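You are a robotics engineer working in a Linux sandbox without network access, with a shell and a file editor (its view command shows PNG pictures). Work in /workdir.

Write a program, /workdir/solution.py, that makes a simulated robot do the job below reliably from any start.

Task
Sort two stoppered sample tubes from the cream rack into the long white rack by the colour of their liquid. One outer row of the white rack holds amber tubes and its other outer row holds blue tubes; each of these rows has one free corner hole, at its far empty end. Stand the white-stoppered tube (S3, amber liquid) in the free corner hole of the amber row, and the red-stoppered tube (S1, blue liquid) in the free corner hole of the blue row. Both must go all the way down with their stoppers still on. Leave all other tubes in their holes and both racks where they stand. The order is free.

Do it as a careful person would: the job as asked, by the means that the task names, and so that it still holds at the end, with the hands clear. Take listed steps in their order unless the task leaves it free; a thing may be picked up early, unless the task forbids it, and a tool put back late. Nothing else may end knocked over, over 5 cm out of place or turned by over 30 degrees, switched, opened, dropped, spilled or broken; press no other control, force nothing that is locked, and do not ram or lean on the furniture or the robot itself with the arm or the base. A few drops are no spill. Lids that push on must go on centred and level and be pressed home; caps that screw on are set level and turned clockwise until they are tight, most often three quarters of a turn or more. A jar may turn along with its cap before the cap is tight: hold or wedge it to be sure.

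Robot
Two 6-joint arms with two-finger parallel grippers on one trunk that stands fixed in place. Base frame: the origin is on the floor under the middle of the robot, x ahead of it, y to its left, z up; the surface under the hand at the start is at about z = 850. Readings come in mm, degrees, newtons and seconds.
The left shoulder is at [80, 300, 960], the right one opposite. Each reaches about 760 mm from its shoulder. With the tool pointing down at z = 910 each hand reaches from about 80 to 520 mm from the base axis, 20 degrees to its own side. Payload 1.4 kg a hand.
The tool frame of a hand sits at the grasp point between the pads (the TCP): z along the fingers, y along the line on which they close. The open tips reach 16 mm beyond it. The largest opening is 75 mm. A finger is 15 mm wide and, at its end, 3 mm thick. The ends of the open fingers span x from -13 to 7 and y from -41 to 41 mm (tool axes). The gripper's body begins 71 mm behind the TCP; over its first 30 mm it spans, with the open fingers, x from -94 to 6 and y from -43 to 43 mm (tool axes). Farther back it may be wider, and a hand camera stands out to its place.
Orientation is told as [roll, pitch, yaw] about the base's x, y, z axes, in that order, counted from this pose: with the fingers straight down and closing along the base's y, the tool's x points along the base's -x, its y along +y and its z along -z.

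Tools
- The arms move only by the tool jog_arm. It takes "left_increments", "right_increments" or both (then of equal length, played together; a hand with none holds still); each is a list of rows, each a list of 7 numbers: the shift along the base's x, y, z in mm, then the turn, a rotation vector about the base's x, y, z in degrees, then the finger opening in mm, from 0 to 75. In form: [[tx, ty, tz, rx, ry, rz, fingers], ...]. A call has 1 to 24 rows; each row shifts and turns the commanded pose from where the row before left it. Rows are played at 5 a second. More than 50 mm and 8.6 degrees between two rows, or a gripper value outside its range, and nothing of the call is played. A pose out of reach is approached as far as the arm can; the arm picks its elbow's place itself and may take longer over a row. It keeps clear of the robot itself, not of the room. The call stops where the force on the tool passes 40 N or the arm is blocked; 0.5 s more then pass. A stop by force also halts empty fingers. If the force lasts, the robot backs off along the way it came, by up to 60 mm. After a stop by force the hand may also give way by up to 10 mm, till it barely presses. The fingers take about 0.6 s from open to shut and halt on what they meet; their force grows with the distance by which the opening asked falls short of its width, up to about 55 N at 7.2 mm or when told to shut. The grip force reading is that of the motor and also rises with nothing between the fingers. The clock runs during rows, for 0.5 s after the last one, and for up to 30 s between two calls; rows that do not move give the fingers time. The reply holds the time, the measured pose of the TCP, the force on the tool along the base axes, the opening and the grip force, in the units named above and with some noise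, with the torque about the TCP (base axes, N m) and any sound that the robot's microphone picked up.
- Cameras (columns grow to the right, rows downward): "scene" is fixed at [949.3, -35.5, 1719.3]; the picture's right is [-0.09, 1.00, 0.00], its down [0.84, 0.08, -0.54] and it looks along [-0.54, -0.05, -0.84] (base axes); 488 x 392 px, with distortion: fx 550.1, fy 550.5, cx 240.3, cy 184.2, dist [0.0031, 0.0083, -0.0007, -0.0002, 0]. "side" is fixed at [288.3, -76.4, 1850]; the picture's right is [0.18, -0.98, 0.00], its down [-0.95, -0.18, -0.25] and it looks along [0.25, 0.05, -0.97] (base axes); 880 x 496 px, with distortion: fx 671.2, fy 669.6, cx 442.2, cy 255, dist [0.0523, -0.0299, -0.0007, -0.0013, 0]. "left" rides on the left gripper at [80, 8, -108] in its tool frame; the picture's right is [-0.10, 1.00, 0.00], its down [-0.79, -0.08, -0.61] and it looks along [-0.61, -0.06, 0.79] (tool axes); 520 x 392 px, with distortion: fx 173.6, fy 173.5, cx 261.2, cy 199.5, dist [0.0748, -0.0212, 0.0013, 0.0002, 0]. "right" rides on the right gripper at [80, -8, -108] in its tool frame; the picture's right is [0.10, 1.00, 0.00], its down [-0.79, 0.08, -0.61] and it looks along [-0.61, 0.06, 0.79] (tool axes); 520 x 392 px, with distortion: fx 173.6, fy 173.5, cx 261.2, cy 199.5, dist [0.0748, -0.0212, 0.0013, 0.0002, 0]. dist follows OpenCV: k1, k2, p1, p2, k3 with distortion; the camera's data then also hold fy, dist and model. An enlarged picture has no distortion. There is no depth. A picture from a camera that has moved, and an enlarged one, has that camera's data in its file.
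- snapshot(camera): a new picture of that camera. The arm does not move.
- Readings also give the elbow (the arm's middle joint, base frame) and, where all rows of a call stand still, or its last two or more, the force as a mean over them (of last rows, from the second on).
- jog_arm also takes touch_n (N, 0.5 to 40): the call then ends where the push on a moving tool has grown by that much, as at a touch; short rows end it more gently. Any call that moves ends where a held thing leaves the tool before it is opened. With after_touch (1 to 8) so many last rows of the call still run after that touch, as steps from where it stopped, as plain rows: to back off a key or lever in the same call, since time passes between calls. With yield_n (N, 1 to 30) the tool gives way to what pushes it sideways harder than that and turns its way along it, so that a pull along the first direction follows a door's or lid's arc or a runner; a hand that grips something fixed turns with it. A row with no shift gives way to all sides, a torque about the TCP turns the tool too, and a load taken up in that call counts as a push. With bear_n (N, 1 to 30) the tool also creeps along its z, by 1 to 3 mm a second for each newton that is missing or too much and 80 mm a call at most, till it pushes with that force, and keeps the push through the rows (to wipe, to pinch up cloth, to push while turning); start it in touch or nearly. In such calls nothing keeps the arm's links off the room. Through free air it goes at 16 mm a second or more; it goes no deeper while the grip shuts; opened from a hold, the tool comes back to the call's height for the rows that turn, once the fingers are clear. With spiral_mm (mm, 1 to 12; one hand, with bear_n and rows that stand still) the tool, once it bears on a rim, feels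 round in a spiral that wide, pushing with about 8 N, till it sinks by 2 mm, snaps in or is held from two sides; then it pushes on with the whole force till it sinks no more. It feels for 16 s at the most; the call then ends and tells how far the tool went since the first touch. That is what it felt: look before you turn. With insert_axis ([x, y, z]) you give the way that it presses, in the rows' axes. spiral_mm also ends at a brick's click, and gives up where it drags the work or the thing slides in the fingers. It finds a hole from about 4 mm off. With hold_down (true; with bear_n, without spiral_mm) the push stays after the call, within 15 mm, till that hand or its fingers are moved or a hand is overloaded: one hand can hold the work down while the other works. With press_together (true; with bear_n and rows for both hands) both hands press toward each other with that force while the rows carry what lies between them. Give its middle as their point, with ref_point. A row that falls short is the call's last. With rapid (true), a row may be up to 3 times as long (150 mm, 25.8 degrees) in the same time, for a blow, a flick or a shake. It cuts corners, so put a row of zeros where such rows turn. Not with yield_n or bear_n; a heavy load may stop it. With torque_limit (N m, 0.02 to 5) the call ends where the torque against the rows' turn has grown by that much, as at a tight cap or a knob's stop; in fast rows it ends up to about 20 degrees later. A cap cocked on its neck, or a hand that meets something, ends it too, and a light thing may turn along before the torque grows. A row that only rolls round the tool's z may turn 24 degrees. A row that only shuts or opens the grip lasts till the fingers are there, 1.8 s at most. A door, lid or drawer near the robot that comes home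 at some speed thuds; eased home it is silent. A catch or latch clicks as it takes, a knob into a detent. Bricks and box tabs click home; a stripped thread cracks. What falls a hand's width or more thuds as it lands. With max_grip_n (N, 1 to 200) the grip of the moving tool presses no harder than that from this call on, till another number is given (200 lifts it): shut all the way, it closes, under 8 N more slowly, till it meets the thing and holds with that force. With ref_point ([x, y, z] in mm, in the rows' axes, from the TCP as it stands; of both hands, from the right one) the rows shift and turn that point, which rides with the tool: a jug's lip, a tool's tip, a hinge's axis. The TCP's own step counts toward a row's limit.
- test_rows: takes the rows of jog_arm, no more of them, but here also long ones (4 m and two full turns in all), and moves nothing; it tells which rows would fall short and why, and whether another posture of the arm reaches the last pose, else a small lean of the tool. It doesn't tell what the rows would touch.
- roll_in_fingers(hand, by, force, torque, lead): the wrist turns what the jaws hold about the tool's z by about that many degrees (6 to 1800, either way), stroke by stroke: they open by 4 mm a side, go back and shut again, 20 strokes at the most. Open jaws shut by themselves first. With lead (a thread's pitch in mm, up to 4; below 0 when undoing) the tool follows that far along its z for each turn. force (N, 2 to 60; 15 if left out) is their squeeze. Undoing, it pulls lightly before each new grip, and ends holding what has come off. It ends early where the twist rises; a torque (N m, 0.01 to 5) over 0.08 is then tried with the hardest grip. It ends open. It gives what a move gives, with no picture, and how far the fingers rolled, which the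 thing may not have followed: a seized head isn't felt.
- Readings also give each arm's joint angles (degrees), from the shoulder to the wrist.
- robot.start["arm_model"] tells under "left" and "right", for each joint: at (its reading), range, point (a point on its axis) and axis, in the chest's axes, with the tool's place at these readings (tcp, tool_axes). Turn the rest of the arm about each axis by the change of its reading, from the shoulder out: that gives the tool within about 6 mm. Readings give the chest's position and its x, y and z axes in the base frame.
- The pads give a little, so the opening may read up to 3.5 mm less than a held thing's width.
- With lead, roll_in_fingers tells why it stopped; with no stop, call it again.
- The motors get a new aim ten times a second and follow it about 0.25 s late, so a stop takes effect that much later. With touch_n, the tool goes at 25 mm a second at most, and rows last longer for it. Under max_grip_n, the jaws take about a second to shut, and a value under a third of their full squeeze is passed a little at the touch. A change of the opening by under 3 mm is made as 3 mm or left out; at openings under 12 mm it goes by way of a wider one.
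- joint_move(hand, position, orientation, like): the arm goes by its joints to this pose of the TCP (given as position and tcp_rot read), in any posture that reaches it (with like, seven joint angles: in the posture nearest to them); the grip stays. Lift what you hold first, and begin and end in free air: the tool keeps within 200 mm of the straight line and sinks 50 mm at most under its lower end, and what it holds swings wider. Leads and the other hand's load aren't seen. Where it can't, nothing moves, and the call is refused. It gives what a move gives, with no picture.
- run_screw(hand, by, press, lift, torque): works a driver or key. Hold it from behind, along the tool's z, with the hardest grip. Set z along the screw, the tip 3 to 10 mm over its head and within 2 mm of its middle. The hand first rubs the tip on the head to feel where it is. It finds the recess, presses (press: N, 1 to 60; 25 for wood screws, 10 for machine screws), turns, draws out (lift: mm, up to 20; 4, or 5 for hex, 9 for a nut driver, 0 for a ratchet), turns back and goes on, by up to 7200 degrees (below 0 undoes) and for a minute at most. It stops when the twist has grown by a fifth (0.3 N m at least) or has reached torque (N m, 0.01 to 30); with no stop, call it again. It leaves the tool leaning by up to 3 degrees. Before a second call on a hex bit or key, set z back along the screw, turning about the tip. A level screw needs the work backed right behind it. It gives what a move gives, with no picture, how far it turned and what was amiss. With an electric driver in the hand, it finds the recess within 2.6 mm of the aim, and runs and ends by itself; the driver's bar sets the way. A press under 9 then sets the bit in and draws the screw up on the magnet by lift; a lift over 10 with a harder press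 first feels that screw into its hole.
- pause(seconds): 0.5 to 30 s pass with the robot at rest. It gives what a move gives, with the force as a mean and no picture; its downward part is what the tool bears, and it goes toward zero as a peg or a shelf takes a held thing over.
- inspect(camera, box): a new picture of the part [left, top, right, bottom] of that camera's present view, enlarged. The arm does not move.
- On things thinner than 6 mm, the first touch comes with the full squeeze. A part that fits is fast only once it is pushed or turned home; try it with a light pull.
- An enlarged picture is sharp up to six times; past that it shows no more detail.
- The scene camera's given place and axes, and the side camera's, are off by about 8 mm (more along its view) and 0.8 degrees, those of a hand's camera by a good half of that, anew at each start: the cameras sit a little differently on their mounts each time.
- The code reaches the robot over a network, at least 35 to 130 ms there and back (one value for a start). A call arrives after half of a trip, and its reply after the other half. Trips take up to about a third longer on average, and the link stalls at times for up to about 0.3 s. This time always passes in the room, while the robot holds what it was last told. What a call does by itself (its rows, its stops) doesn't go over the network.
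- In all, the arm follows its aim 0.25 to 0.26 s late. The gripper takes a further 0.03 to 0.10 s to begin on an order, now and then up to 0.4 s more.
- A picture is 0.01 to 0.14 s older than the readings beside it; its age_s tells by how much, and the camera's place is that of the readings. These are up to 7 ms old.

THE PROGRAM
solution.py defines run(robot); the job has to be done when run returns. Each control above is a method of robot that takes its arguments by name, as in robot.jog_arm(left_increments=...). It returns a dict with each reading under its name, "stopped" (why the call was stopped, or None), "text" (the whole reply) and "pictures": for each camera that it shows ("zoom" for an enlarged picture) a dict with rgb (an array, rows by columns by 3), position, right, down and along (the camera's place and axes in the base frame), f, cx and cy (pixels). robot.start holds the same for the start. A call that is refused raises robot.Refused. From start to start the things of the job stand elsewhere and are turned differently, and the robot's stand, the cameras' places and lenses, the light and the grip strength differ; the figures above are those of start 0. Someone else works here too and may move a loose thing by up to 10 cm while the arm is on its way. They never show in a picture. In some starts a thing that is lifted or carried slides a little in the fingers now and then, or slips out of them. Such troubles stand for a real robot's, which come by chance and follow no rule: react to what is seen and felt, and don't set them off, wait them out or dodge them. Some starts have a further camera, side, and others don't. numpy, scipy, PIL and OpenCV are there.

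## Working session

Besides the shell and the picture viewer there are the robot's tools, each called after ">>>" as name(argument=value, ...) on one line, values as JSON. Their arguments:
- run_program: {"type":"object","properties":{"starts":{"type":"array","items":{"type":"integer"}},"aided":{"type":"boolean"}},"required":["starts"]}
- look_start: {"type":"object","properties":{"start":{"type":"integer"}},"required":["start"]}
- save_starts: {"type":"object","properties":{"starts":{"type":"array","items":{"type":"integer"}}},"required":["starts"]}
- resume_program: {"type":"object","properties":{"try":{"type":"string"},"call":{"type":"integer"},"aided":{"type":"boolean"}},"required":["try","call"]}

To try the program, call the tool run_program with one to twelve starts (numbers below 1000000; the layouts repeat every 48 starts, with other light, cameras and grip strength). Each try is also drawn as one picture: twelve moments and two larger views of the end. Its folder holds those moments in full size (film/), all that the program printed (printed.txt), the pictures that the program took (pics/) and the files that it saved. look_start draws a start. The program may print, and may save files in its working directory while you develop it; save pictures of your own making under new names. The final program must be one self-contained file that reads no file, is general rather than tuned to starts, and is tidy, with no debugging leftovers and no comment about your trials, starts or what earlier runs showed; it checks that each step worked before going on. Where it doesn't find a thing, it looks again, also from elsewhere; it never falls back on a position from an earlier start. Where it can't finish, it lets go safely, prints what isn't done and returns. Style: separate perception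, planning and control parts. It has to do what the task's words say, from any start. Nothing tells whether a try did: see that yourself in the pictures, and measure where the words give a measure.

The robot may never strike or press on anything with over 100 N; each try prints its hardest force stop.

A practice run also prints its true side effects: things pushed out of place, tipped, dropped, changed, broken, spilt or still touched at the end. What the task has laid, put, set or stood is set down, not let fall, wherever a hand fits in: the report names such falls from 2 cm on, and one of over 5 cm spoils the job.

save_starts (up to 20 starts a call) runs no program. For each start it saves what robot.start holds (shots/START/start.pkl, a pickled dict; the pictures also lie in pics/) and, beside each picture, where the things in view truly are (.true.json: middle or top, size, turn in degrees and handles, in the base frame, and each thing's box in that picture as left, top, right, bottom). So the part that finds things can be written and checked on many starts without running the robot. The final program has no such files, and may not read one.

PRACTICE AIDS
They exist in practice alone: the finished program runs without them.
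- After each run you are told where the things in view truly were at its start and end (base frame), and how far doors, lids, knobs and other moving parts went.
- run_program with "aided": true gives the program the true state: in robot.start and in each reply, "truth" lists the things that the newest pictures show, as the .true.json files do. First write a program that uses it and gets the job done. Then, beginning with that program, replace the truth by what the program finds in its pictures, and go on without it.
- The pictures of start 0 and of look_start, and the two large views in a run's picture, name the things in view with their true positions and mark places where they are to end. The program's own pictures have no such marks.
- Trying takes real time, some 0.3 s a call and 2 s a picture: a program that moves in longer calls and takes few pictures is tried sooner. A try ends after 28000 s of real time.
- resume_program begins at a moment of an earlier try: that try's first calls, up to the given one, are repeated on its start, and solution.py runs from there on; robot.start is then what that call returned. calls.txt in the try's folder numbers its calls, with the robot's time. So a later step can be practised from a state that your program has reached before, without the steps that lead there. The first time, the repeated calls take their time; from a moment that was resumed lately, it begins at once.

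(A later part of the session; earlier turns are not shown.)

```bash
cd /workdir && cat src/f_control.py src/g_hand.py
```

```text
# ----------------------------------------------------------------------------- control

GRIP_LIMIT = 7.9        # N; a light grip lets a tube pivot in the fingers before it can drag a rack
LEAST_SQUEEZES, MOST_SQUEEZE = (6.5,) * 4 + (5.0,) * 4 + (3.0,) * 4, 12.0     # grip readings to accept, grip by grip
GLASS_WIDTHS = (9.0, 12.4)      # what the opening reads when the pads are on a tube's glass
CREEP_PACE = 0.8        # mm a row
JOINT_PLAY = np.radians([0.2, 0.76, 0.27, 0.24, 0.25, 0.25])    # how far friction lets each joint trail its aim


class Trouble(Exception):
    """A step didn't work out."""


class Arm:
    """Drives one arm. Its poses are as the motors read them."""

    def __init__(self, robot, side):
        self.robot, self.side = robot, side
        self.chain = Chain(robot.start, side)
        self.read(robot.start)
        self.slack = np.zeros(6)    # how far each joint's aim lies ahead of it
        self.opening = 75.0

    def read(self, reply):
        roll, pitch, yaw = reply[self.side + "_tcp_rot"]
        self.pose = frame(tool_rotation(-pitch, yaw, roll), reply[self.side + "_position"])
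        self.joints = np.radians(reply[self.side + "_joint angles"])[self.chain.used]
        self.width, self.squeeze = reply[self.side + "_gripper_width"], reply[self.side + "_finger_force"]

    @property
    def command(self):
        return self.chain.pose(self.joints + self.slack)

    def play(self, commands, **options):
        """Commands these poses one after the other and reads where the arm got to."""
        steps = [difference(b, a) for a, b in zip([self.command, *commands], commands)]
        rows = [[*map(float, step[:3]), *map(float, np.degrees(step[3:])), float(self.opening)] for step in steps]
        for first in range(0, len(rows), 24):
            reply = self.robot.jog_arm(**{self.side + "_increments": rows[first:first + 24]}, **options)
            self.read(reply)
            if reply["stopped"]:
                self.slack = np.zeros(6)
                raise Trouble(f"the {self.side} arm was stopped: {reply['stopped']}")
            if "out of reach" in reply["text"]:     # the rest of the rows wasn't played
                return

    def go(self, *poses, pace=25.0):
        """Commands a path through these poses, in rows of at most pace mm."""
        path = [step for a, b in zip([self.command, *poses], poses) for step in self.chain.sweep(a, b, pace)]
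        aim, slack = self.joints + self.slack, self.slack
        for pose in path:
            last, aim = aim, self.chain.solve(pose, aim)[0]
            slack = np.clip(slack + aim - last, -JOINT_PLAY, JOINT_PLAY)
        self.play(path + path[-1:] * 3)
        self.slack = slack

    def ease(self, shift, spin=(0, 0, 0), about=None, pace=CREEP_PACE, by_wrist=False, spare=10.0):
        """Shifts the tool and turns it about a point, taking up each joint's play before that joint is to move."""
        def goal(part):
            return self.chain.within_reach(nudge(np.r_[shift, spin] * part, centre) @ start, spare)

        start = self.chain.pose(self.joints)
        centre = start[:3, 3] + (0 if about is None else about - self.pose[:3, 3])
        end = self.chain.solve(goal(1.0), self.joints, by_wrist)[0]
        length = max(np.linalg.norm(shift), 150 * np.linalg.norm(spin), 150 * np.abs(end - self.joints).max(), 1.0)
        count, path = int(np.ceil(length / pace)), [self.joints]
        for part in np.arange(1, count + 1) / count:
            path.append(self.chain.solve(goal(part), path[-1], by_wrist)[0])
        leads = JOINT_PLAY * np.clip(np.diff(path, axis=0) * count / np.radians(0.05), -1, 1)
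        aims = [self.joints + (self.slack + leads[0]) / 2, self.joints + leads[0], *(path[1:] + leads)]
        self.play([self.chain.pose(aim) for aim in aims], yield_n=30)
        way = np.sign(leads[-1])
        followed = (self.joints - path[0]) * way > np.radians(0.15)
        self.slack = np.where(followed, way * JOINT_PLAY, np.clip(aims[-1] - self.joints, -JOINT_PLAY, JOINT_PLAY))

    def rise(self, height):
        """Lifts the hand straight up, and slowly, since a soft arm dips as it starts on a quick move."""
        self.ease(height * UP, pace=2.5)

    def set_opening(self, opening):
        self.opening = opening
        self.play([self.command] * 2)

    def grip(self):
        self.opening = 0.0
        self.play([self.command] * 9, max_grip_n=GRIP_LIMIT)

    def holding(self):
        return self.opening == 0 and self.width > GLASS_WIDTHS[0]


class Hand(Arm):
    """An arm that steers by its camera.

    The motors read a pose that is some way off, so each hand keeps its own places for the racks,
    and the tilt that sets the racks upright in its pictures.
    """

    def __init__(self, robot, side):
        super().__init__(robot, side)
        self.lens = View(robot.start["pictures"][side])
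        self.mount = self.given_mount = inverse(self.pose) @ self.lens.pose
        self.camera_y = self.mount[1, 3]
        self.tilt = np.eye(3)
        self.places = {}
        self.colour = None      # the sample in the fingers
        self.held = None        # and its pose on the tool

    def tool(self):
        return frame(self.tilt @ self.pose[:3, :3], self.pose[:3, 3])

    def camera(self):
        return self.tool() @ self.mount

    def tube_in(self, rack):
        """The held tube's pose in a rack's frame."""
        return inverse(self.places[rack]) @ self.tool() @ self.held

    def take_in(self, view):
        """Takes the tool's pose from a picture's data, since an arm at rest may still creep."""
        self.pose = view.pose @ inverse(self.given_mount)
        return view

    def zoom(self, points, margin=8.0):
        return self.take_in(enlarge(self.robot, self.side, self.lens, points, margin))

    def snapshot(self):
        return self.take_in(View(self.robot.snapshot(camera=self.side)["pictures"][self.side]))

    def expected(self, rack):
        """A rack's pose in the camera's frame, by what was last seen of it and the arm's moves since."""
        return inverse(self.camera()) @ self.places[rack]

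    def calibrate(self):
        """Finds where the camera sits on the tool; the fingers have to be open before something light."""
        tips = [[FINGER_EDGE, side * 42, z] for side in (-1, 1) for z in (-25, FINGER_REACH + 8)]
        mount = find_mount(self.zoom(apply(inverse(self.mount), tips)), self.mount, self.width)
        if mount is not None:
            self.mount = mount
        return mount is not None

    def note(self, rack, seen):
        """Takes in that the rack has this pose in the camera's frame."""
        self.tilt = turn_onto((self.pose @ self.mount @ seen)[:3, 2], UP)
        self.places[rack] = self.camera() @ seen

    def in_sight(self, rack, pose):
        """The points on a rack's edges that the camera has in view."""
        points = apply(pose, rack.edges[:, :3])
        return points[self.lens.inside(self.lens.pixels(points), -20)]

    def locate(self, rack, wide=False):
        """Finds a rack near where it is expected; returns the picture and the rack's pose in it."""
        expected, fits = self.expected(rack), []
        for swing in (0.2,) if wide else (0.0, 0.12):
            pose = fit_rack(self.snapshot(), rack, expected, swing)[0] if swing else expected
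            points = self.in_sight(rack, pose)
            if len(points) < 60:
                continue
            if wide:
                points = np.r_[points, apply(pose, np.insert(rack.holes.reshape(-1, 2), 2, rack.seat + 115, axis=1))]
            view = self.zoom(points)
            for search in (0.03, 0.08):
                fits.append((*fit_rack(view, rack, pose, search), view))
                if fits[-1][1] > GOOD_FIT:
                    break
            if fits[-1][1] > GOOD_FIT:
                break
        pose, score, view = max(fits, key=lambda fit: fit[1], default=(None, 0, None))
        if score < FAIR_FIT:
            raise Trouble(f"the {self.side} camera doesn't see the {rack.name} rack where it should be")
        self.note(rack, pose)
        return view, pose

    def track(self, rack, around=None):
        """Follows a rack after a short move, in a picture of it or of these points in its frame.

        Where the rack doesn't show, the motors' readings have to do. Returns the picture and its camera's pose.
        """
        points = self.in_sight(rack, self.expected(rack)) if around is None else apply(self.expected(rack), around)
        if len(points):
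            view = self.zoom(points)
            pose, score = follow_rack(view, rack, self.expected(rack))
            if score > WEAK_FIT:
                self.note(rack, pose)
            return view, inverse(self.expected(rack))

    def fit_tube(self, parts, spread):
        """Finds how the tube lies in the fingers, from a picture of each of these stretches of it."""
        if not self.holding():
            raise Trouble("the tube has left the fingers")
        in_camera = inverse(self.mount) @ self.held
        sights = [(self.zoom(apply(in_camera, np.outer(part, UP)), 4.0), self.mount) for part in parts]
        axis = self.held[:3, 2]
        across = unit(np.cross((0, 1, 0), axis))
        pivot = frame(np.c_[across, np.cross(axis, across), axis], apply(self.held, 80 * UP))
        held, edges, liquid = TubeFit(sights, self.colour, self.held, pivot, (*spread, 0.001)).best()
        if min(edges) < 0.45 or liquid < 0.1:
            return False
        self.held = held
        return True

    def measure_tube(self, afresh=False):
        """Measures the held tube by its two ends, after a view of all of it if it may lie far off."""
        ends = ((75, 118), (-14, 30)), (1.5, 0.5, 0.7, 0.005, 0.025)
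        if not afresh and self.fit_tube(*ends):
            return
        if not (self.fit_tube(((-25, 125),), (2.0, 1.0, 6.0, 0.03, 0.08)) and self.fit_tube(*ends)):
            raise Trouble("the tube doesn't show between the fingers")

    def sight(self, rack, points):
        """An enlarged picture of points in a rack's frame, and the camera's pose in that frame."""
        return self.zoom(apply(self.expected(rack), points), 4.0), inverse(self.expected(rack))

    def cross_check(self, watcher, rack):
        """Measures the held tube against a rack with this hand's camera and another's; False if they don't show it."""
        def hidden(points, eye):
            return rack.hidden(points, eye) | behind_fingers(apply(to_tool, points), apply(to_tool, eye), self.width)

        ends = apply(self.tube_in(rack), np.outer((-8, 118), UP))
        near = rack.edges[np.linalg.norm(rack.edges[:, :3] - (*ends[0, :2], rack.top), axis=1) < 45, :3]
        sights = [watcher.track(rack, np.r_[ends, near]), self.sight(rack, ends)]
        to_tool, tube = inverse(self.tool()) @ self.places[rack], self.tube_in(rack)
        lean = 0.02 if tube[2, 3] > rack.top else 0.008     # in its hole less of it shows
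        spread = (1.0, 1.0, 1.5, lean, lean, 0.001)
        tube, edges, _ = TubeFit(sights, self.colour, tube, tube @ frame(None, PAD_LEVEL * UP), spread, hidden).best()
        if edges[0] < 0.25 or edges[1] < 0.15:
            return False
        self.held = to_tool @ tube
        return True

    def find_standing(self, slot, colour):
        """The pose, in its rack's frame, of a stoppered tube that stands in a slot; None if none shows there."""
        seated = frame(None, (*slot.hole, slot.rack.seat))
        sights = [self.sight(slot.rack, apply(seated, np.outer((0, 145), UP)))]
        spread = (0.6, 0.6, 12.0, 0.012, 0.012, 0.001)
        tube, edges, _ = TubeFit(sights, colour, seated, seated, spread, slot.rack.hidden).best()
        return tube if edges[0] > 0.35 else None

    def watch(self, slot):
        """Goes to where the camera sees a slot and a tube over it from the side, clear of the other hand."""
        self.travel(look_pose(self.chain, slot_point(self.places, slot, slot.rack.top + 40), 370.0, 26.0))
        self.locate(slot.rack, wide=True)

    def unlevelled(self, pose):
        """What the motors would read in a pose."""
        return frame(self.tilt.T @ pose[:3, :3], pose[:3, 3])

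    def as_read(self, pose):
        """What to command for a pose, drawn well into the arm's reach since a stretched arm sways."""
        return self.chain.within_reach(self.unlevelled(pose))

    def travel(self, pose):
        """Goes to a pose by way of a height at which nothing is in the way."""
        pose = self.as_read(pose)
        ends = [frame(end[:3, :3], (*end[:2, 3], max(end[2, 3], TRAVEL_Z))) for end in (self.command, pose)]
        self.go(*map(self.chain.within_reach, ends), pose)

    def look_at(self, slot, aside=0.0):
        """Goes to where the camera has a slot's rack in full view, and finds the rack."""
        distance, dip = (280.0, 43.0) if self.holding() else (250.0, 35.0)
        self.travel(look_pose(self.chain, slot_point(self.places, slot, slot.rack.top), distance, dip, aside))
        return self.locate(slot.rack, wide=True)

    def approach(self, pose, gain=1.0, pace=8.0):
        """Moves by what lies between the tool, as it was last seen, and a pose."""
        error = gain * difference(pose, self.tool())
        self.ease(error[:3], error[3:] * (np.abs(error[3:]).max() > 0.008), pace=pace)
```

```bash
cd /workdir && cat src/h_skills.py src/i_job.py
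```

```text
def pick(hand, stance, slot, colour):
    """Takes a tube by its glass, just under the stopper."""
    def goal(height):
        bottom = slot_point(hand.places, slot, slot.rack.seat + height)
        return grip_pose(hand.chain, bottom, stance.pitch, stance.aside)

    def settle(height, sideways, upward, gain):
        for _ in range(8):
            error = difference(goal(height), hand.tool())[:3]
            if np.hypot(*error[:2]) < sideways and abs(error[2]) < upward:
                return
            hand.ease(gain * error, pace=4.0)
            hand.locate(slot.rack)
        if np.linalg.norm(error) > 2 * np.hypot(sideways, upward):
            raise Trouble("the hand doesn't come to rest at the tube")

    hand.opening = 44.0
    hand.go(hand.as_read(goal(72)))
    hand.locate(slot.rack)
    hand.approach(goal(52))
    hand.locate(slot.rack)
    settle(48, 3.0, 8.0, 0.9)
    hand.opening = PICK_OPENING
    for height in (32, 16, 6):
        hand.approach(goal(height))
        hand.locate(slot.rack)
    lower = 0.0
    for attempt, least in enumerate(LEAST_SQUEEZES, 1):
        settle(-lower, 1.4, 1.8, 0.75)
        hand.grip()
        if GLASS_WIDTHS[0] < hand.width < GLASS_WIDTHS[1] and least < hand.squeeze < MOST_SQUEEZE:
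            break
        if hand.width > GLASS_WIDTHS[1] and hand.squeeze > LEAST_SQUEEZES[-1]:  # the pads are on the stopper
            lower = 4.0
        hand.set_opening(PICK_OPENING - 1.2 * attempt % 3)      # how hard the jaws land depends on where they start
        hand.locate(slot.rack)
    else:
        raise Trouble("the fingers don't close lightly on the glass")
    hand.track(slot.rack)
    hand.colour = colour
    hand.held = inverse(hand.tool()) @ frame(None, slot_point(hand.places, slot, slot.rack.seat))


def beyond(error, slack):
    """What is left of an error that is worth correcting."""
    return error * np.clip(np.linalg.norm(error) / slack - 0.5, 0, 1)


class Pilot:
    """Steers a held tube along the axis of a slot, in small steps and by sight.

    In a hole the tube gives way by pivoting in the fingers, so it is steered as it would lie if it were free.
    """

    def __init__(self, hand, slot, watcher=None, aside=0.0):
        self.hand, self.slot, self.rack, self.watcher, self.aside = hand, slot, slot.rack, watcher, aside
        self.free_axis = hand.held[:3, 2]
        self.misses = 0

    def height(self):
        """Of the tube's bottom over the table."""
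        return self.hand.tube_in(self.rack)[2, 3]

    def lowest(self):
        """The least height at which the hand still fits in."""
        return self.rack.seat + release_height(self.hand, self.slot, self.hand.held, self.aside)

    def misalignment(self):
        """The tube's point at the rack's plates (on the tool), its offset from the hole's axis, and the lean."""
        hand, rack = self.hand, self.rack
        plate = rack.top if self.height() > rack.guide + 12 else rack.guide
        point = apply(hand.held, PAD_LEVEL * UP) + (max(plate - self.height(), LEDGE) - PAD_LEVEL) * self.free_axis
        tool = inverse(hand.places[rack]) @ hand.tool()
        return point, apply(tool, point)[:2] - self.slot.hole, np.cross(UP, tool[:3, :3] @ self.free_axis)

    def observe(self):
        if not self.hand.holding():
            raise Trouble("the tube has left the fingers")
        self.hand.track(self.rack)
        if self.watcher:
            self.misses = 0 if self.hand.cross_check(self.watcher, self.rack) else self.misses + 1
            if self.misses > 2 or (self.misses and self.height() > self.rack.top - LEDGE - 2):
                raise Trouble("the two cameras don't agree on the tube")
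        if self.height() > self.rack.top:
            self.free_axis = self.hand.held[:3, 2]

    def step(self, rise, aim=(0, 0), gain=1.0, pace=CREEP_PACE):
        """One slow step along the axis, which also takes out a part of the misalignment."""
        point, offset, lean = self.misalignment()
        to_base = self.hand.places[self.rack][:3, :3]
        shift = to_base @ np.r_[0.7 * gain * beyond(aim - offset, 0.4), rise]
        spin = -0.5 * gain * to_base @ beyond(lean, 0.005)
        self.hand.ease(shift, spin, apply(self.hand.tool(), point), pace, np.linalg.norm(offset) < 4, LEAST_SPARE)
        self.observe()

    def draw_out(self, step, pace=CREEP_PACE):
        """Eases the tube up till it is clear of the hole."""
        for _ in range(30):
            if self.height() > self.rack.top + 4:
                return
            self.step(step, pace=pace)
        raise Trouble("the tube doesn't come out of its hole")

    def hover(self):
        """Eases the tube down to the hole's mouth."""
        self.observe()
        for _ in range(16):
            gap, off = self.height() - self.rack.top, np.linalg.norm(self.misalignment()[1])
            if gap < 3.5 and off < 1.5:
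                return
            self.step(-0.3 * (gap - 6) if gap < 10 and off > 1.5 else -min(0.4 * gap + 0.5, 6))
        raise Trouble("the tube doesn't come to rest over its hole")

    def descend(self, centre, plate=-np.inf):
        """Eases the tube's ledge past a plate, or else the tube as far down as the hand fits; False if it sticks."""
        lag = waited = catches = 0      # how far the command has gone on without the tube; steps spent on centring it
        for _ in range(45):
            height, offset = self.height(), self.misalignment()[1]
            gap, end = height + LEDGE - plate, max(plate - LEDGE - 3.8, self.lowest())
            if height < end + 2.0:
                return True
            if lag > (5.5 if gap < 1.5 else 9):
                if gap > 1.5 or catches == 6:
                    break
                centre.note(offset, WALL_PLAY, BOTTOM_PLAY)
                rise, waited, catches = lag + 3.0, 0, catches + 1
            elif -0.5 < gap < 4 and lag < 1.5 and waited < 2 and np.linalg.norm(centre.aim() - offset) > 0.7:
                rise, waited = 0.0, waited + 1
            else:
                rise = -min(np.clip(gap / 2.2, 2.2, 6), 0.6 * (height - end) + 0.8)
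            self.step(rise, centre.aim(), gain=float(lag < 1.5))
            lag = 0 if height - self.height() > 0.8 or rise > 0 else lag - rise
        return False

    def insert(self):
        """Eases the tube from the hole's mouth through both plates; False if it sticks on the way."""
        centre = HoleCentre()
        for plate in (self.rack.top, self.rack.guide):
            if not self.descend(centre, plate):
                return False
            centre = HoleCentre(centre.aim())
        with contextlib.suppress(Trouble):      # from here on the plates guide it to its seat
            self.descend(centre)
        return True


def swing(hand, rack, pitch):
    """Pivots the held tube between the pads, by easing its bottom onto the table, to stand upright at this pitch."""
    hand.travel(plan_swing(hand, rack))
    for _ in range(30):
        left = pitch - pitch_of(hand.held)
        if left < 1.0 or hand.pose[2, 3] < hand.places[rack][2, 3] + 20:
            break
        across = hand.tool()[:3, :3] @ unit(np.cross((0, 1, 0), hand.held[:3, 2]))
        hand.ease(min(1.3 * left, 6.0) * across, pace=1.5)
        hand.measure_tube()
    hand.rise(20.0)
    hand.measure_tube()


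def align(hand, slot, aside):
    """Brings the held tube upright over a hole, by way of a pose from which the camera sees more of the rack."""
    def goal(height):
        return carry_pose(hand.chain, slot_point(hand.places, slot, slot.rack.top + height), hand.held, aside)

    high = goal(62)
    back = unit(high[:3, 2] * (-1, -1, 0))
    dip = np.radians(max(pitch_of(hand.held) - 62, 12))
    hand.go(hand.as_read(nudge(np.r_[55 * back, dip * np.cross(back, UP)], high[:3, 3]) @ high))
    hand.locate(slot.rack)
    for height in (50, 36, 24):
        hand.approach(goal(height))
        with contextlib.suppress(Trouble):      # from here the rack may lie under the camera's view
            hand.locate(slot.rack)


def place(hand, watcher, slot):
    """Stands the held tube in a slot and backs away."""
    hand.look_at(slot)
    hand.measure_tube(afresh=True)
    watcher.watch(slot)
    stance = plan_placing(hand, slot)
    for _ in range(3):
        if stance.pitch > pitch_of(hand.held) + 3:
            swing(hand, slot.rack, stance.pitch)
            hand.look_at(slot)
        align(hand, slot, stance.aside)
        better = plan_placing(hand, slot)       # only here does it show how far the arm truly reaches
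        if better.pitch < pitch_of(hand.held) + 3:
            break
        stance = better
    pilot = Pilot(hand, slot, watcher, stance.aside)
    for _ in range(3):
        pilot.hover()
        if pilot.insert():
            break
        pilot.draw_out(6.0)
        pilot.step(12.0, pace=3.0)
    else:
        raise Trouble("the tube sticks in its hole")
    hand.set_opening(RELEASE_OPENING)
    hand.colour = hand.held = None
    hand.rise(45.0)


# ----------------------------------------------------------------------------- the job

NAMES = {BLUE: "S1 (blue, red stopper)", AMBER: "S3 (amber, white stopper)"}
ATTEMPTS = 5


class Job:
    def __init__(self, robot):
        self.robot = robot
        self.hands = [Hand(robot, side) for side in ("left", "right")]
        self.cream, self.white = cream_rack(), white_rack()
        self.rows_read = False
        self.sources = {}   # the cream rack's hole of each sample
        self.done = set()

    def goal(self, colour):
        return Slot(self.white, self.white.goals[colour])

    def nearest_hand(self, rack, point=(0, 0)):
        return min(self.hands, key=lambda hand: np.linalg.norm(apply(hand.places[rack], (*point, 0)) - hand.chain.base))

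    def other_hand(self, hand):
        return self.hands[hand is self.hands[0]]

    def park(self, hand):
        yaw = 40.0 if hand.side == "left" else -10.0
        hand.travel(frame(tool_rotation(65, yaw), hand.chain.base + turn(np.radians(yaw) * UP) @ (420, 0, TRAVEL_Z + 10)))

    def get_ready(self):
        """Lifts the hands off the table and finds how their cameras sit."""
        for hand in self.hands:
            hand.go(frame(None, 30 * UP) @ hand.command, frame(tool_rotation(25, 0), hand.command[:3, 3] + 140 * UP))
            for pitch, yaw in ((80, 0), (92, 0), (80, 15), (80, -15), (65, 0)):
                hand.go(frame(tool_rotation(pitch, yaw), hand.chain.base + (470, 0, TRAVEL_Z + 10)))
                if hand.calibrate():
                    break

    def survey(self):
        """Finds both racks with the fixed cameras."""
        for hand in self.hands:
            self.park(hand)
        cameras = [name for name in ("side", "scene") if name in self.robot.start["pictures"]]
        for rack, models in ((self.cream, [self.cream]), (self.white, [white_rack(), white_rack(mirrored=True)])):
            place = find_rack(self.robot, cameras, models)
            if place is None:
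                raise Trouble(f"the {rack.name} rack isn't seen")
            for hand in self.hands:
                hand.places[rack] = same_way_round(place, hand.places.get(rack, place))

    def read_rows(self):
        """Sees from near by which row of the white rack holds which colour, and at which end."""
        hand = self.nearest_hand(self.white)
        place = hand.places[self.white]
        hand.travel(look_pose(hand.chain, apply(place, 80 * UP), 300.0, 33.0))
        models = [white_rack(), white_rack(mirrored=True)]
        _, rack, pose = best_model(hand.snapshot(), models, inverse(hand.camera()) @ place, 0.2)
        score, rack, pose = best_model(hand.zoom(apply(pose, rack.corners)), models, pose, 0.02)
        if score < GOOD_FIT:
            raise Trouble("the white rack's rows aren't made out")
        hand.note(rack, pose)
        self.other_hand(hand).places[rack] = same_way_round(place, hand.places[rack])
        for each in self.hands:
            del each.places[self.white]
        self.white, self.rows_read = rack, True
        self.park(hand)

    def find_samples(self):
        """Sees from two sides what stands in the cream rack."""
        hand = self.nearest_hand(self.cream)
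        self.park(self.other_hand(hand))
        tubes, samples = read_rack([hand.look_at(Slot(self.cream, (0, 0)), aside) for aside in (14, -14)], self.cream)
        self.cream.tubes = {hole: self.cream.seat + TUBE_LENGTH + STOPPER_HEIGHT * (hole in samples.values())
                            for hole in tubes}
        self.sources = {colour: Slot(self.cream, hole) for colour, hole in samples.items()}

    def fetch(self, colour):
        """Takes a sample out of the cream rack, with the hand that suits it; returns that hand."""
        source, target = self.sources[colour], self.goal(colour)
        plan = min((plan_transfer(hand, source, target) for hand in self.hands), key=lambda plan: plan.cost)
        hand = plan.hand
        self.park(self.other_hand(hand))
        hand.look_at(source)
        plan = plan_transfer(hand, source, target)
        if plan.cost == np.inf:
            raise Trouble("neither hand reaches both holes")
        pick(hand, plan.stance, source, colour)
        del source.rack.tubes[source.hole]
        Pilot(hand, source).draw_out(11.0, pace=2.5)
        return hand

    def is_home(self, hand, colour):
        """Whether a sample is seen all the way down in its hole, with its stopper on."""
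        goal = self.goal(colour)
        for aside in (0, 15):
            hand.look_at(goal, aside)
            tube = hand.find_standing(goal, colour)
            if tube is not None and abs(tube[2, 3] - goal.rack.seat) < 2.5:
                goal.rack.tubes[goal.hole] = goal.rack.seat + TUBE_LENGTH + STOPPER_HEIGHT
                return True
        return False

    def finish(self, hand):
        """Delivers the sample that a hand holds, and checks on it."""
        colour = hand.colour
        place(hand, self.other_hand(hand), self.goal(colour))
        if not self.is_home(hand, colour):
            raise Trouble(f"{NAMES[colour]} isn't seen all the way down in its hole")
        self.done.add(colour)

    def work(self):
        """Looks at how things stand, and does what is left to do."""
        self.survey()
        if not self.rows_read:
            self.read_rows()
        for hand in self.hands:
            if hand.holding():
                self.finish(hand)
        self.find_samples()
        for colour in NAMES:
            if colour in self.done:
                continue
            goal = self.goal(colour)
            if colour in self.sources:
                self.finish(self.fetch(colour))
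            elif self.is_home(self.nearest_hand(goal.rack, goal.hole), colour):
                self.done.add(colour)
        if len(self.done) < len(NAMES):
            raise Trouble("a sample isn't seen in either rack")

    def back_off(self):
        """Takes both hands up out of the racks after something went wrong."""
        for hand in self.hands:
            if hand.opening == 0 and not hand.holding():
                hand.colour = hand.held = None
                hand.set_opening(RELEASE_OPENING)
            for slot in (self.goal(hand.colour), self.sources.get(hand.colour)) if hand.holding() else ():
                if slot and np.linalg.norm(Pilot(hand, slot).misalignment()[1]) < 8.0:
                    with contextlib.suppress(Trouble):
                        Pilot(hand, slot).draw_out(6.0)
            if hand.pose[2, 3] < TABLE_Z + 200:
                hand.rise(TABLE_Z + 210 - hand.pose[2, 3])

    def run(self):
        self.get_ready()
        for _ in range(ATTEMPTS):
            try:
                self.work()
                break
            except (Trouble, self.robot.Refused) as trouble:
                print(trouble)
                self.back_off()
        for hand in self.hands:
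            self.park(hand)
        for colour, name in NAMES.items():
            print(name, "is in its hole" if colour in self.done else "is NOT in its hole")


def run(robot):
    Job(robot).run()
```

```bash
cd /workdir && cat src/a_geometry.py src/b_models.py && cat dbg.py mk.sh m.sh
```

```text
"""Moves two stoppered tubes from the cream rack to their corner holes in the white rack.

Parts: geometry, object models, perception, planning, control, and the job itself.
Lengths are in mm; angles are in radians unless a name or a comment says degrees.
"""
import contextlib
import itertools
from collections import namedtuple

import cv2
import numpy as np
from scipy import fft, ndimage, optimize
from scipy.spatial.transform import Rotation

# ----------------------------------------------------------------------------- geometry

UP = np.array([0.0, 0.0, 1.0])
TOOL_DOWN = np.diag([-1.0, 1.0, -1.0])


def unit(v):
    v = np.asarray(v, float)
    return v / np.maximum(np.linalg.norm(v, axis=-1, keepdims=True), 1e-12)


def turn(vector):
    """Rotation matrix of a rotation vector."""
    return cv2.Rodrigues(np.asarray(vector, float).reshape(3, 1))[0]


def turn_vector(matrix):
    return Rotation.from_matrix(matrix).as_rotvec()


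def turn_onto(a, b):
    """The smallest rotation that takes direction a to direction b."""
    axis = np.cross(a, b)
    return turn(unit(axis) * np.arctan2(np.linalg.norm(axis), np.dot(a, b)))


def frame(rotation=None, origin=(0, 0, 0)):
    """A 4 x 4 pose."""
    pose = np.eye(4)
    if rotation is not None:
        u, _, vt = np.linalg.svd(rotation)
        pose[:3, :3] = u @ vt
    pose[:3, 3] = origin
    return pose


def inverse(pose):
    return frame(pose[:3, :3].T, -pose[:3, :3].T @ pose[:3, 3])


def apply(pose, points):
    return np.asarray(points, float) @ pose[:3, :3].T + pose[:3, 3]


def nudge(step, centre=(0, 0, 0)):
    """The motion that turns by step[3:] about centre and shifts by step[:3]."""
    pose = np.eye(4)
    pose[:3, :3] = turn(step[3:])
    pose[:3, 3] = centre - pose[:3, :3] @ centre + step[:3]
    return pose


def difference(a, b):
    """Shift and rotation vector that take pose b to pose a."""
    return np.r_[a[:3, 3] - b[:3, 3], turn_vector(a[:3, :3] @ b[:3, :3].T)]


def tool_rotation(pitch, yaw, roll=0.0):
    """Tool axes for angles in degrees; pitch 0 points down and pitch 90 ahead."""
    return Rotation.from_euler("xyz", [roll, -pitch, yaw], degrees=True).as_matrix() @ TOOL_DOWN


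# ----------------------------------------------------------------------------- object models

TABLE_Z = 850.0
TUBE_RADIUS, TUBE_LENGTH = 6.0, 100.0
STOPPER_RADIUS, STOPPER_HEIGHT = 7.0, 11.0
LEDGE = 5.6     # over its round bottom a tube's wall begins with a step, which can catch on a hole's rim
WALL_PLAY, BOTTOM_PLAY = 0.9, 1.45      # how far off a hole's middle the wall, and the bottom, can be in it
FILL_HEIGHT = 80.0      # of the open tubes, which are clear above it
FINGER_EDGE, FINGER_REACH = 7.0, 16.0       # a fingertip's corner, along the tool's x and z
BLUE, AMBER, RED = range(3)


def line_samples(a, b, spacing=4.0):
    """Points on a straight edge, each followed by the edge's direction."""
    a, b = np.array(a, float), np.array(b, float)
    count = max(2, round(np.linalg.norm(b - a) / spacing))
    points = a + np.outer((np.arange(count) + 0.5) / count, b - a)
    return np.c_[points, np.tile(unit(b - a), (count, 1))]


def ring_samples(x, y, z, radius, count=12):
    """Points on a level circle, each followed by its tangent."""
    angle = (np.arange(count) + 0.5) * 2 * np.pi / count
    cos, sin, zero = np.cos(angle), np.sin(angle), np.zeros(count)
    return np.c_[x + radius * cos, y + radius * sin, zero + z, -sin, cos, zero]


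class Rack:
    """A rack in its own frame: origin on the table under its middle, y along its rows."""

    def __init__(self, name, rows, columns, pitch, hole_radius, plates, shelves, half_width, ends, guide, seat):
        self.name, self.pitch = name, np.array(pitch)
        self.top, self.guide, self.seat = plates[0][1], guide, seat     # where a tube's bottom meets each plate
        grid = np.stack(np.meshgrid(np.arange(rows) - (rows - 1) / 2,
                                    np.arange(columns) - (columns - 1) / 2, indexing="ij"), -1)
        self.holes = grid * self.pitch
        inner, outer, end_width, end_height = ends
        self.size = np.array([end_width, outer, end_height])
        self.boxes, rims, outline = [], [], []
        for low, high in plates:
            rims += [ring_samples(x, y, high, hole_radius) for x, y in self.holes.reshape(-1, 2)]
        for low, high in plates + shelves:
            self.boxes.append(((-half_width, -inner, low), (half_width, inner, high)))
            for x, z in itertools.product((-half_width, half_width), (low, high)):
                outline.append(line_samples((x, 2 - inner, z), (x, inner - 2, z)))
        for side in (-1, 1):
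            near, far = sorted((side * inner, side * outer))
            self.boxes.append(((-end_width, near, 0), (end_width, far, end_height)))
            for y in (near, far):
                outline.append(line_samples((3 - end_width, y, end_height), (end_width - 3, y, end_height)))
                outline += [line_samples((x, y, 4), (x, y, end_height - 3)) for x in (-end_width, end_width)]
            outline.append(line_samples((3 - end_width, side * inner, self.top),
                                        (end_width - 3, side * inner, self.top)))
        self.edges = np.vstack(rims + outline)
        self.is_rim = np.arange(len(self.edges)) < sum(map(len, rims))
        self.corners = np.array(list(itertools.product(*zip(self.size * (-1, -1, 0), self.size))))
        self.blocks = [((0, 0), (end_width, inner), self.top)]      # (middle, half size, top) of its solid parts
        self.blocks += [((0, side * (inner + outer) / 2), (end_width, (outer - inner) / 2), end_height)
                        for side in (-1, 1)]
        self.tubes = {}     # hole: top of the tube that stands in it
        self.marks = np.zeros((0, 5))   # (x, y, z, colour, weight): where a colour should or shouldn't show

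    def hidden(self, points, eye, by_tubes=True):
        """Which points the rack's own parts hide from an eye (all in the rack's frame)."""
        ray = eye - points
        ray[np.abs(ray) < 1e-6] = 1e-6
        hidden = np.zeros(len(points), bool)
        for low, high in self.boxes:
            a, b = (np.add(low, 0.15) - points) / ray, (np.subtract(high, 0.15) - points) / ray
            enter, leave = np.minimum(a, b).max(1), np.maximum(a, b).min(1)
            hidden |= (enter < leave) & (leave > 0)
        for hole, top in self.tubes.items() if by_tubes else []:
            opaque = top if top > self.seat + TUBE_LENGTH else self.seat + FILL_HEIGHT
            hidden |= behind_tube(points, eye, hole, self.seat, opaque, TUBE_RADIUS + 0.4)
        return hidden


def behind_tube(points, eye, axis, low, high, radius):
    """Which points an upright cylinder hides from an eye."""
    ray, offset = eye - points, points[:, :2] - axis
    flat = (ray[:, :2] ** 2).sum(1) + 1e-9
    nearest = -(offset * ray[:, :2]).sum(1) / flat
    depth = radius ** 2 - ((offset + nearest[:, None] * ray[:, :2]) ** 2).sum(1)
    half = np.sqrt(np.maximum(depth, 0) / flat)
    a, b = (np.array([[low], [high]]) - points[:, 2]) / (ray[:, 2] + 1e-9)
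    enter = np.maximum(np.maximum(nearest - half, np.minimum(a, b)), 0)
    return (depth > 0) & (enter < np.minimum(nearest + half, np.maximum(a, b)))


def cream_rack():
    return Rack("cream", 2, 6, (26.0, 26.0), 6.8, plates=[(57.0, 60.0), (22.0, 25.0)], shelves=[(1.4, 4.4)],
                half_width=32.0, ends=(80.5, 84.0, 32.4, 61.7), guide=25.0, seat=5.0)


def white_rack(mirrored=False):
    """The white rack, amber tubes in its +x row; mirrored tells at which end they stand."""
    rack = Rack("white", 4, 15, (21.5, 15.13), 6.7, plates=[(91.5, 103.0), (57.5, 69.1)],
                shelves=[(26.6, 36.2), (3.0, 15.2)], half_width=41.8, ends=(117.7, 124.7, 42.0, 115.0),
                guide=69.1, seat=37.0)
    rack.blocks += [((0, side * 134), (24, 10), 111.0) for side in (-1, 1)]     # a handle, at either end
    marks, rack.goals = [], {}
    for colour, row, count in ((AMBER, rack.holes[-1, ::-1], 8), (BLUE, rack.holes[0], 7)):
        row = row * (1, -1 if mirrored else 1)
        rack.goals[colour] = tuple(row[-1])
        rack.tubes.update({(x, y): rack.seat + TUBE_LENGTH for x, y in row[:count]})
        for index, (x, y) in enumerate(row[:-1]):
            marks += [(x, y, z, colour, 1 if index < count else -1) for z in (45, 74, 81, 105, 109)]
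    rack.marks = np.array(marks, float)
    return rack


def tube_edges(eye):
    """The edges that a stoppered tube shows to an eye, in its own frame: z along it from its bottom."""
    front = unit(eye * (1, 1, 0))
    side = np.cross(UP, front)
    edges = []
    for radius, low, high, spacing in ((5.2, 8, 51, 2.5), (6.0, 6, 71, 5.0), (5.05, 95.5, 98.5, 1.0),
                                       (STOPPER_RADIUS, 101, 110, 1.5)):
        edges += [line_samples(x * side + low * UP, x * side + high * UP, spacing) for x in (-radius, radius)]
    for radius, z in ((5.2, 9.5), (5.2, 52.5), (6.05, 72.0), (6.05, 86.0), (4.1, 92.3), (6.7, 100.3), (6.5, 111.0)):
        ring = ring_samples(0, 0, z, radius, 28)
        far_side = (z > 110 and eye[2] > z) or (90 < z < 95 and eye[2] < z)
        edges.append(ring[ring[:, :3] @ front * (-1 if far_side else 1) > 0.6 * radius])
    down = np.cross(side, unit(eye - TUBE_RADIUS * UP))
    angle = np.linspace(-1.2, 1.2, 13)[:, None]
    for radius in (TUBE_RADIUS, 5.15):
        edges.append(np.c_[TUBE_RADIUS * UP + radius * (np.cos(angle) * down + np.sin(angle) * side),
                           np.cos(angle) * side - np.sin(angle) * down])
    return np.vstack(edges)


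def liquid_marks(eye):
    """Points (x, y, z, weight) where the liquid's colour should, or shouldn't, show to an eye."""
    front = unit(eye * (1, 1, 0))
    side = np.cross(UP, front)
    marks = [(*(x * side + z * UP), weight) for z in range(18, 48, 3)
             for x, weight in ((-7, -1), (-4, 1), (0, 1), (4, 1), (7, -1))]
    marks += [(*(5 * front + x * side + z * UP), weight) for x in (-2, 0, 2)
              for z, weight in ((6, -1), (8, -1), (16, 1), (48, 1), (50, 1), (62, -1))]
    return np.array(marks)


def finger_size(z):
    """A finger's thickness, and the x of its back, at a place along the tool's z."""
    return np.interp(-z, (-16, 8, 45, 71), (3, 8, 27, 30)), 0.93 * z - 21


def behind_fingers(points, eye, opening):
    """Which points the fingers hide from an eye (all in the tool's frame)."""
    x, y, z = np.moveaxis(points[:, None] + np.arange(1.0, 50.0)[:, None] * unit(eye - points)[:, None], -1, 0)
    thickness, back = finger_size(z)
    depth = np.abs(y) - opening / 2
    return ((z < FINGER_REACH) & (x > back) & (x < FINGER_EDGE) & (depth > 0.5) & (depth < thickness)).any(1)


def gripper_points(opening, camera_y):
    """Points (tool frame) on those sides of the gripper that come near things, each with a margin to keep."""
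    points = []
    for z, side in itertools.product(np.arange(FINGER_REACH, -72, -4), (-1, 1)):
        thickness, back = finger_size(z)
        points += [(FINGER_EDGE, side * (opening / 2 + y), z, 0) for y in np.linspace(0, thickness, 5)]
        points += [(x, side * (opening / 2 + thickness), z, 0) for x in np.arange(0, back, -6)[:6]]
    points += [(x, y, z, 2) for x, y in [(7, y) for y in range(-45, 46, 6)] + [(-10, -45), (-10, 45)]
               for z in range(-71, -102, -6)]
    points += [(x, camera_y * x / 85, -120, 9) for x in range(0, 80, 6)]
    points += [(x, camera_y + y, z, 5) for x, y, z in itertools.product((72, 86, 100), (-11, 0, 11), (-107, -120, -133))]
    return np.array(points, float)


# ---- development logging
import pickle,time,traceback,functools
np.set_printoptions(precision=1,suppress=True,linewidth=200)
LOG=open('log.txt','w'); T0=time.time(); DATA=[]; CALLS=[0]; LAST={}
import re
def log(*a): print(f'[{CALLS[0]}]',re.sub(r' +',' ',' '.join(map(str,a))).replace('[ ','[').replace(' ]',']'),file=LOG,flush=True)
def wrap(owner,name,after):
    old=getattr(owner,name) if isinstance(owner,type) else globals()[name]
    @functools.wraps(old)
    def new(*a,**k):
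        r=old(*a,**k); after(r,*a,**k); return r
    setattr(owner,name,new) if isinstance(owner,type) else globals().__setitem__(name,new)
def announce(name):
    old=globals()[name]
    def new(*a,**k):
        log('>>',name); CUR['slot']=next((x for x in a if isinstance(x,Slot)),None); r=old(*a,**k); log('<<',name,r); return r
    globals()[name]=new
CUR={'slot':None}; BAD=[]
for n in ('pick','align','place','swing'): announce(n)
for n in ('hover','descend','draw_out'): wrap(Pilot,n,lambda r,*a,n=n,**k:log('<<',n,r))
wrap(None,'fit_rack',lambda r,*a,**k:LAST.setdefault('s',[]).append(round(float(r[1]),2)))
wrap(None,'follow_rack',lambda r,*a,**k:LAST.setdefault('f',[]).append(int(100*r[1])))
def state(h):
    s=CUR['slot']; o=''
    if s:
        if h.held is None:
            T=h.tool(); e=apply(T,GRIP_POINT)-slot_point(h.places,s,s.rack.seat); o=f'grip pt {turn(-np.radians(h.chain.bearing(T[:3,3]))*UP)@e} pitch {np.degrees(np.arccos(-T[2,2])):.1f}'
        else:
            T=inverse(h.places[s.rack])@h.tool()@h.held; o=f'tip {T[:3,3]-np.r_[s.hole,s.rack.top]} lean {np.degrees(T[:2,2])}'
    return o+f' lead {difference(h.command,h.pose)[:3]} w {h.width} spare {h.chain.spare_reach(h.command):.0f}'
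wrap(Hand,'locate',lambda r,h,rack,wide=False:log(h.side[0],rack.name,LAST.pop('s',None),state(h),(f'place {h.places[rack][:3,3]} tilt {np.degrees(turn_vector(h.tilt))}' if wide else '')))
_fa=Pilot.step
def _step(p,rise,aim=(0,0),gain=1.0,pace=CREEP_PACE):
    h,slot=p.hand,p.slot; p0=h.pose[2,3]; LAST.pop('f',None); _fa(p,rise,aim,gain,pace)
    _,o,l=p.misalignment(); T=h.tube_in(slot.rack)
    log('M' if slot.rack.name=='white' else 'C',f'{rise:.1f}','g' if gain else '-',f'dz {h.pose[2,3]-p0:.1f} z {T[2,3]-slot.rack.top:.1f}','off',o,'g',apply(T,72*UP)[:2]-slot.hole,'tip',T[:2,3]-slot.hole,'aim',np.array(aim),'in',inverse(h.held)[:3,3],f'sp {h.chain.spare_reach(h.pose):.0f}',LAST.get('tf'),np.array(LAST.pop('f',[])))
Pilot.step=_step
wrap(TubeFit,'best',lambda r,f:LAST.update(tf=np.array(r[1])*100//1))
wrap(TubeFit,'best',lambda r,f:log('  tube',100*np.array(r[1])//1,round(r[2],2),'moved tip',apply(inverse(f.pivot)@r[0],0*UP)-apply(inverse(f.pivot)@f.start,0*UP),'top',apply(inverse(f.pivot)@r[0],100*UP)-apply(inverse(f.pivot)@f.start,100*UP)))
wrap(Hand,'calibrate',lambda r,h:log('mount',h.side,r,h.mount[:3,3]))
wrap(Arm,'grip',lambda r,h:log('GRIP',h.width,h.squeeze))
wrap(None,'search_rack',lambda r,robot,cam,whole,models:log('search',cam,models[0].name,LAST.pop('s',None),None if r[1] is None else ((whole.pose@r[2])[:3,3],np.degrees(turn_vector((whole.pose@r[2])[:3,:3])))))
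wrap(None,'best_model',lambda r,*a:log('models',LAST.pop('s',None)))
wrap(None,'read_rack',lambda r,*a:log('contents',np.array(r[0]).tolist(),{k:np.array(v).tolist() for k,v in r[1].items()}))
wrap(Hand,'find_standing',lambda r,h,s,c:log('standing',None if r is None else r[:3,3]-np.r_[s.hole,s.rack.seat]))
_he=hole_evidence; EV=[]
def hole_evidence(*a):
    r=_he(*a); EV.append(r)
    if len(EV)==12: log('glass',[round(float(e[0]),2) for e in EV]); EV.clear()
    return r
wrap(None,'plan_transfer',lambda r,h,*a:log('plan',h.side,f'{r.cost:.0f}',r.stance[1:]))
wrap(None,'plan_placing',lambda r,h,s:log('placing',h.side,f'{r.cost:.0f} p{r.pitch:.0f} a{r.aside} now {pitch_of(h.held):.0f} spare',round(h.chain.spare_reach(h.unlevelled(carry_pose(h.chain,slot_point(h.places,s,109),swung(h.held,r.pitch),r.aside)))),'rel',round(release_height(h,s,swung(h.held,r.pitch),r.aside))))
wrap(Hand,'measure_tube',lambda r,h,afresh=False:log('held',f'{pitch_of(h.held):.1f}',inverse(h.held)[:3,3],'z',round(h.pose[2,3]),h.width,h.squeeze))
wrap(Trouble,'__init__',lambda r,s,*a:log('TROUBLE',*a,LAST.pop('s',None)))
class Proxy:
    def __init__(s,robot): s._r=robot; s.start=robot.start; s.Refused=robot.Refused
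    def __getattr__(s,n):
        def call(**k):
            if len(BAD)>1: raise SystemError('blow-up?')
            CALLS[0]+=1; t=time.time(); r=getattr(s._r,n)(**k)
            LAST.update({h:r.get(h+'_wrist_force') for h in ('left','right')}); LAST['truth']=r.get('truth')
            if n=='jog_arm' and time.time()-t>20+4*len(k.get('left_increments') or k.get('right_increments'))*.2: log('SLOW',time.time()-t); BAD.append(1)
            if r.get('stopped'): log('STOPPED',r['stopped'])
            for line in r['text'].splitlines():
                if any(w in line for w in ('sound','thud','click','heard','short')): log('TEXT',line[:200])
            return r
        return call
_run=run
def run(robot):
    try: _run(Proxy(robot))
    except Exception: log(traceback.format_exc()[-700:]); print(traceback.format_exc()[-120:])
    log('real',round(time.time()-T0))
#!/bin/bash
cd /workdir; cat src/[a-z]_*.py $@ > solution.py; python3 -m py_compile solution.py
#!/bin/bash
for r in "$@"; do echo == $r; grep -E "\] M |SLOW|TROUB|<< hover|<< desc|Error|standing|TEXT|GRIP" runs/$r/log.txt | sed -e 's/\] M /] /' -e 's/\. / /g' -e 's/\.\]/]/g' -e 's/-0 /0 /g' -e 's/-0\]/0]/g' -e 's/ aim \[0 0\]//' -e 's/^\[\([0-9]*\)\]/\1/' | cut -c1-140; done
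```

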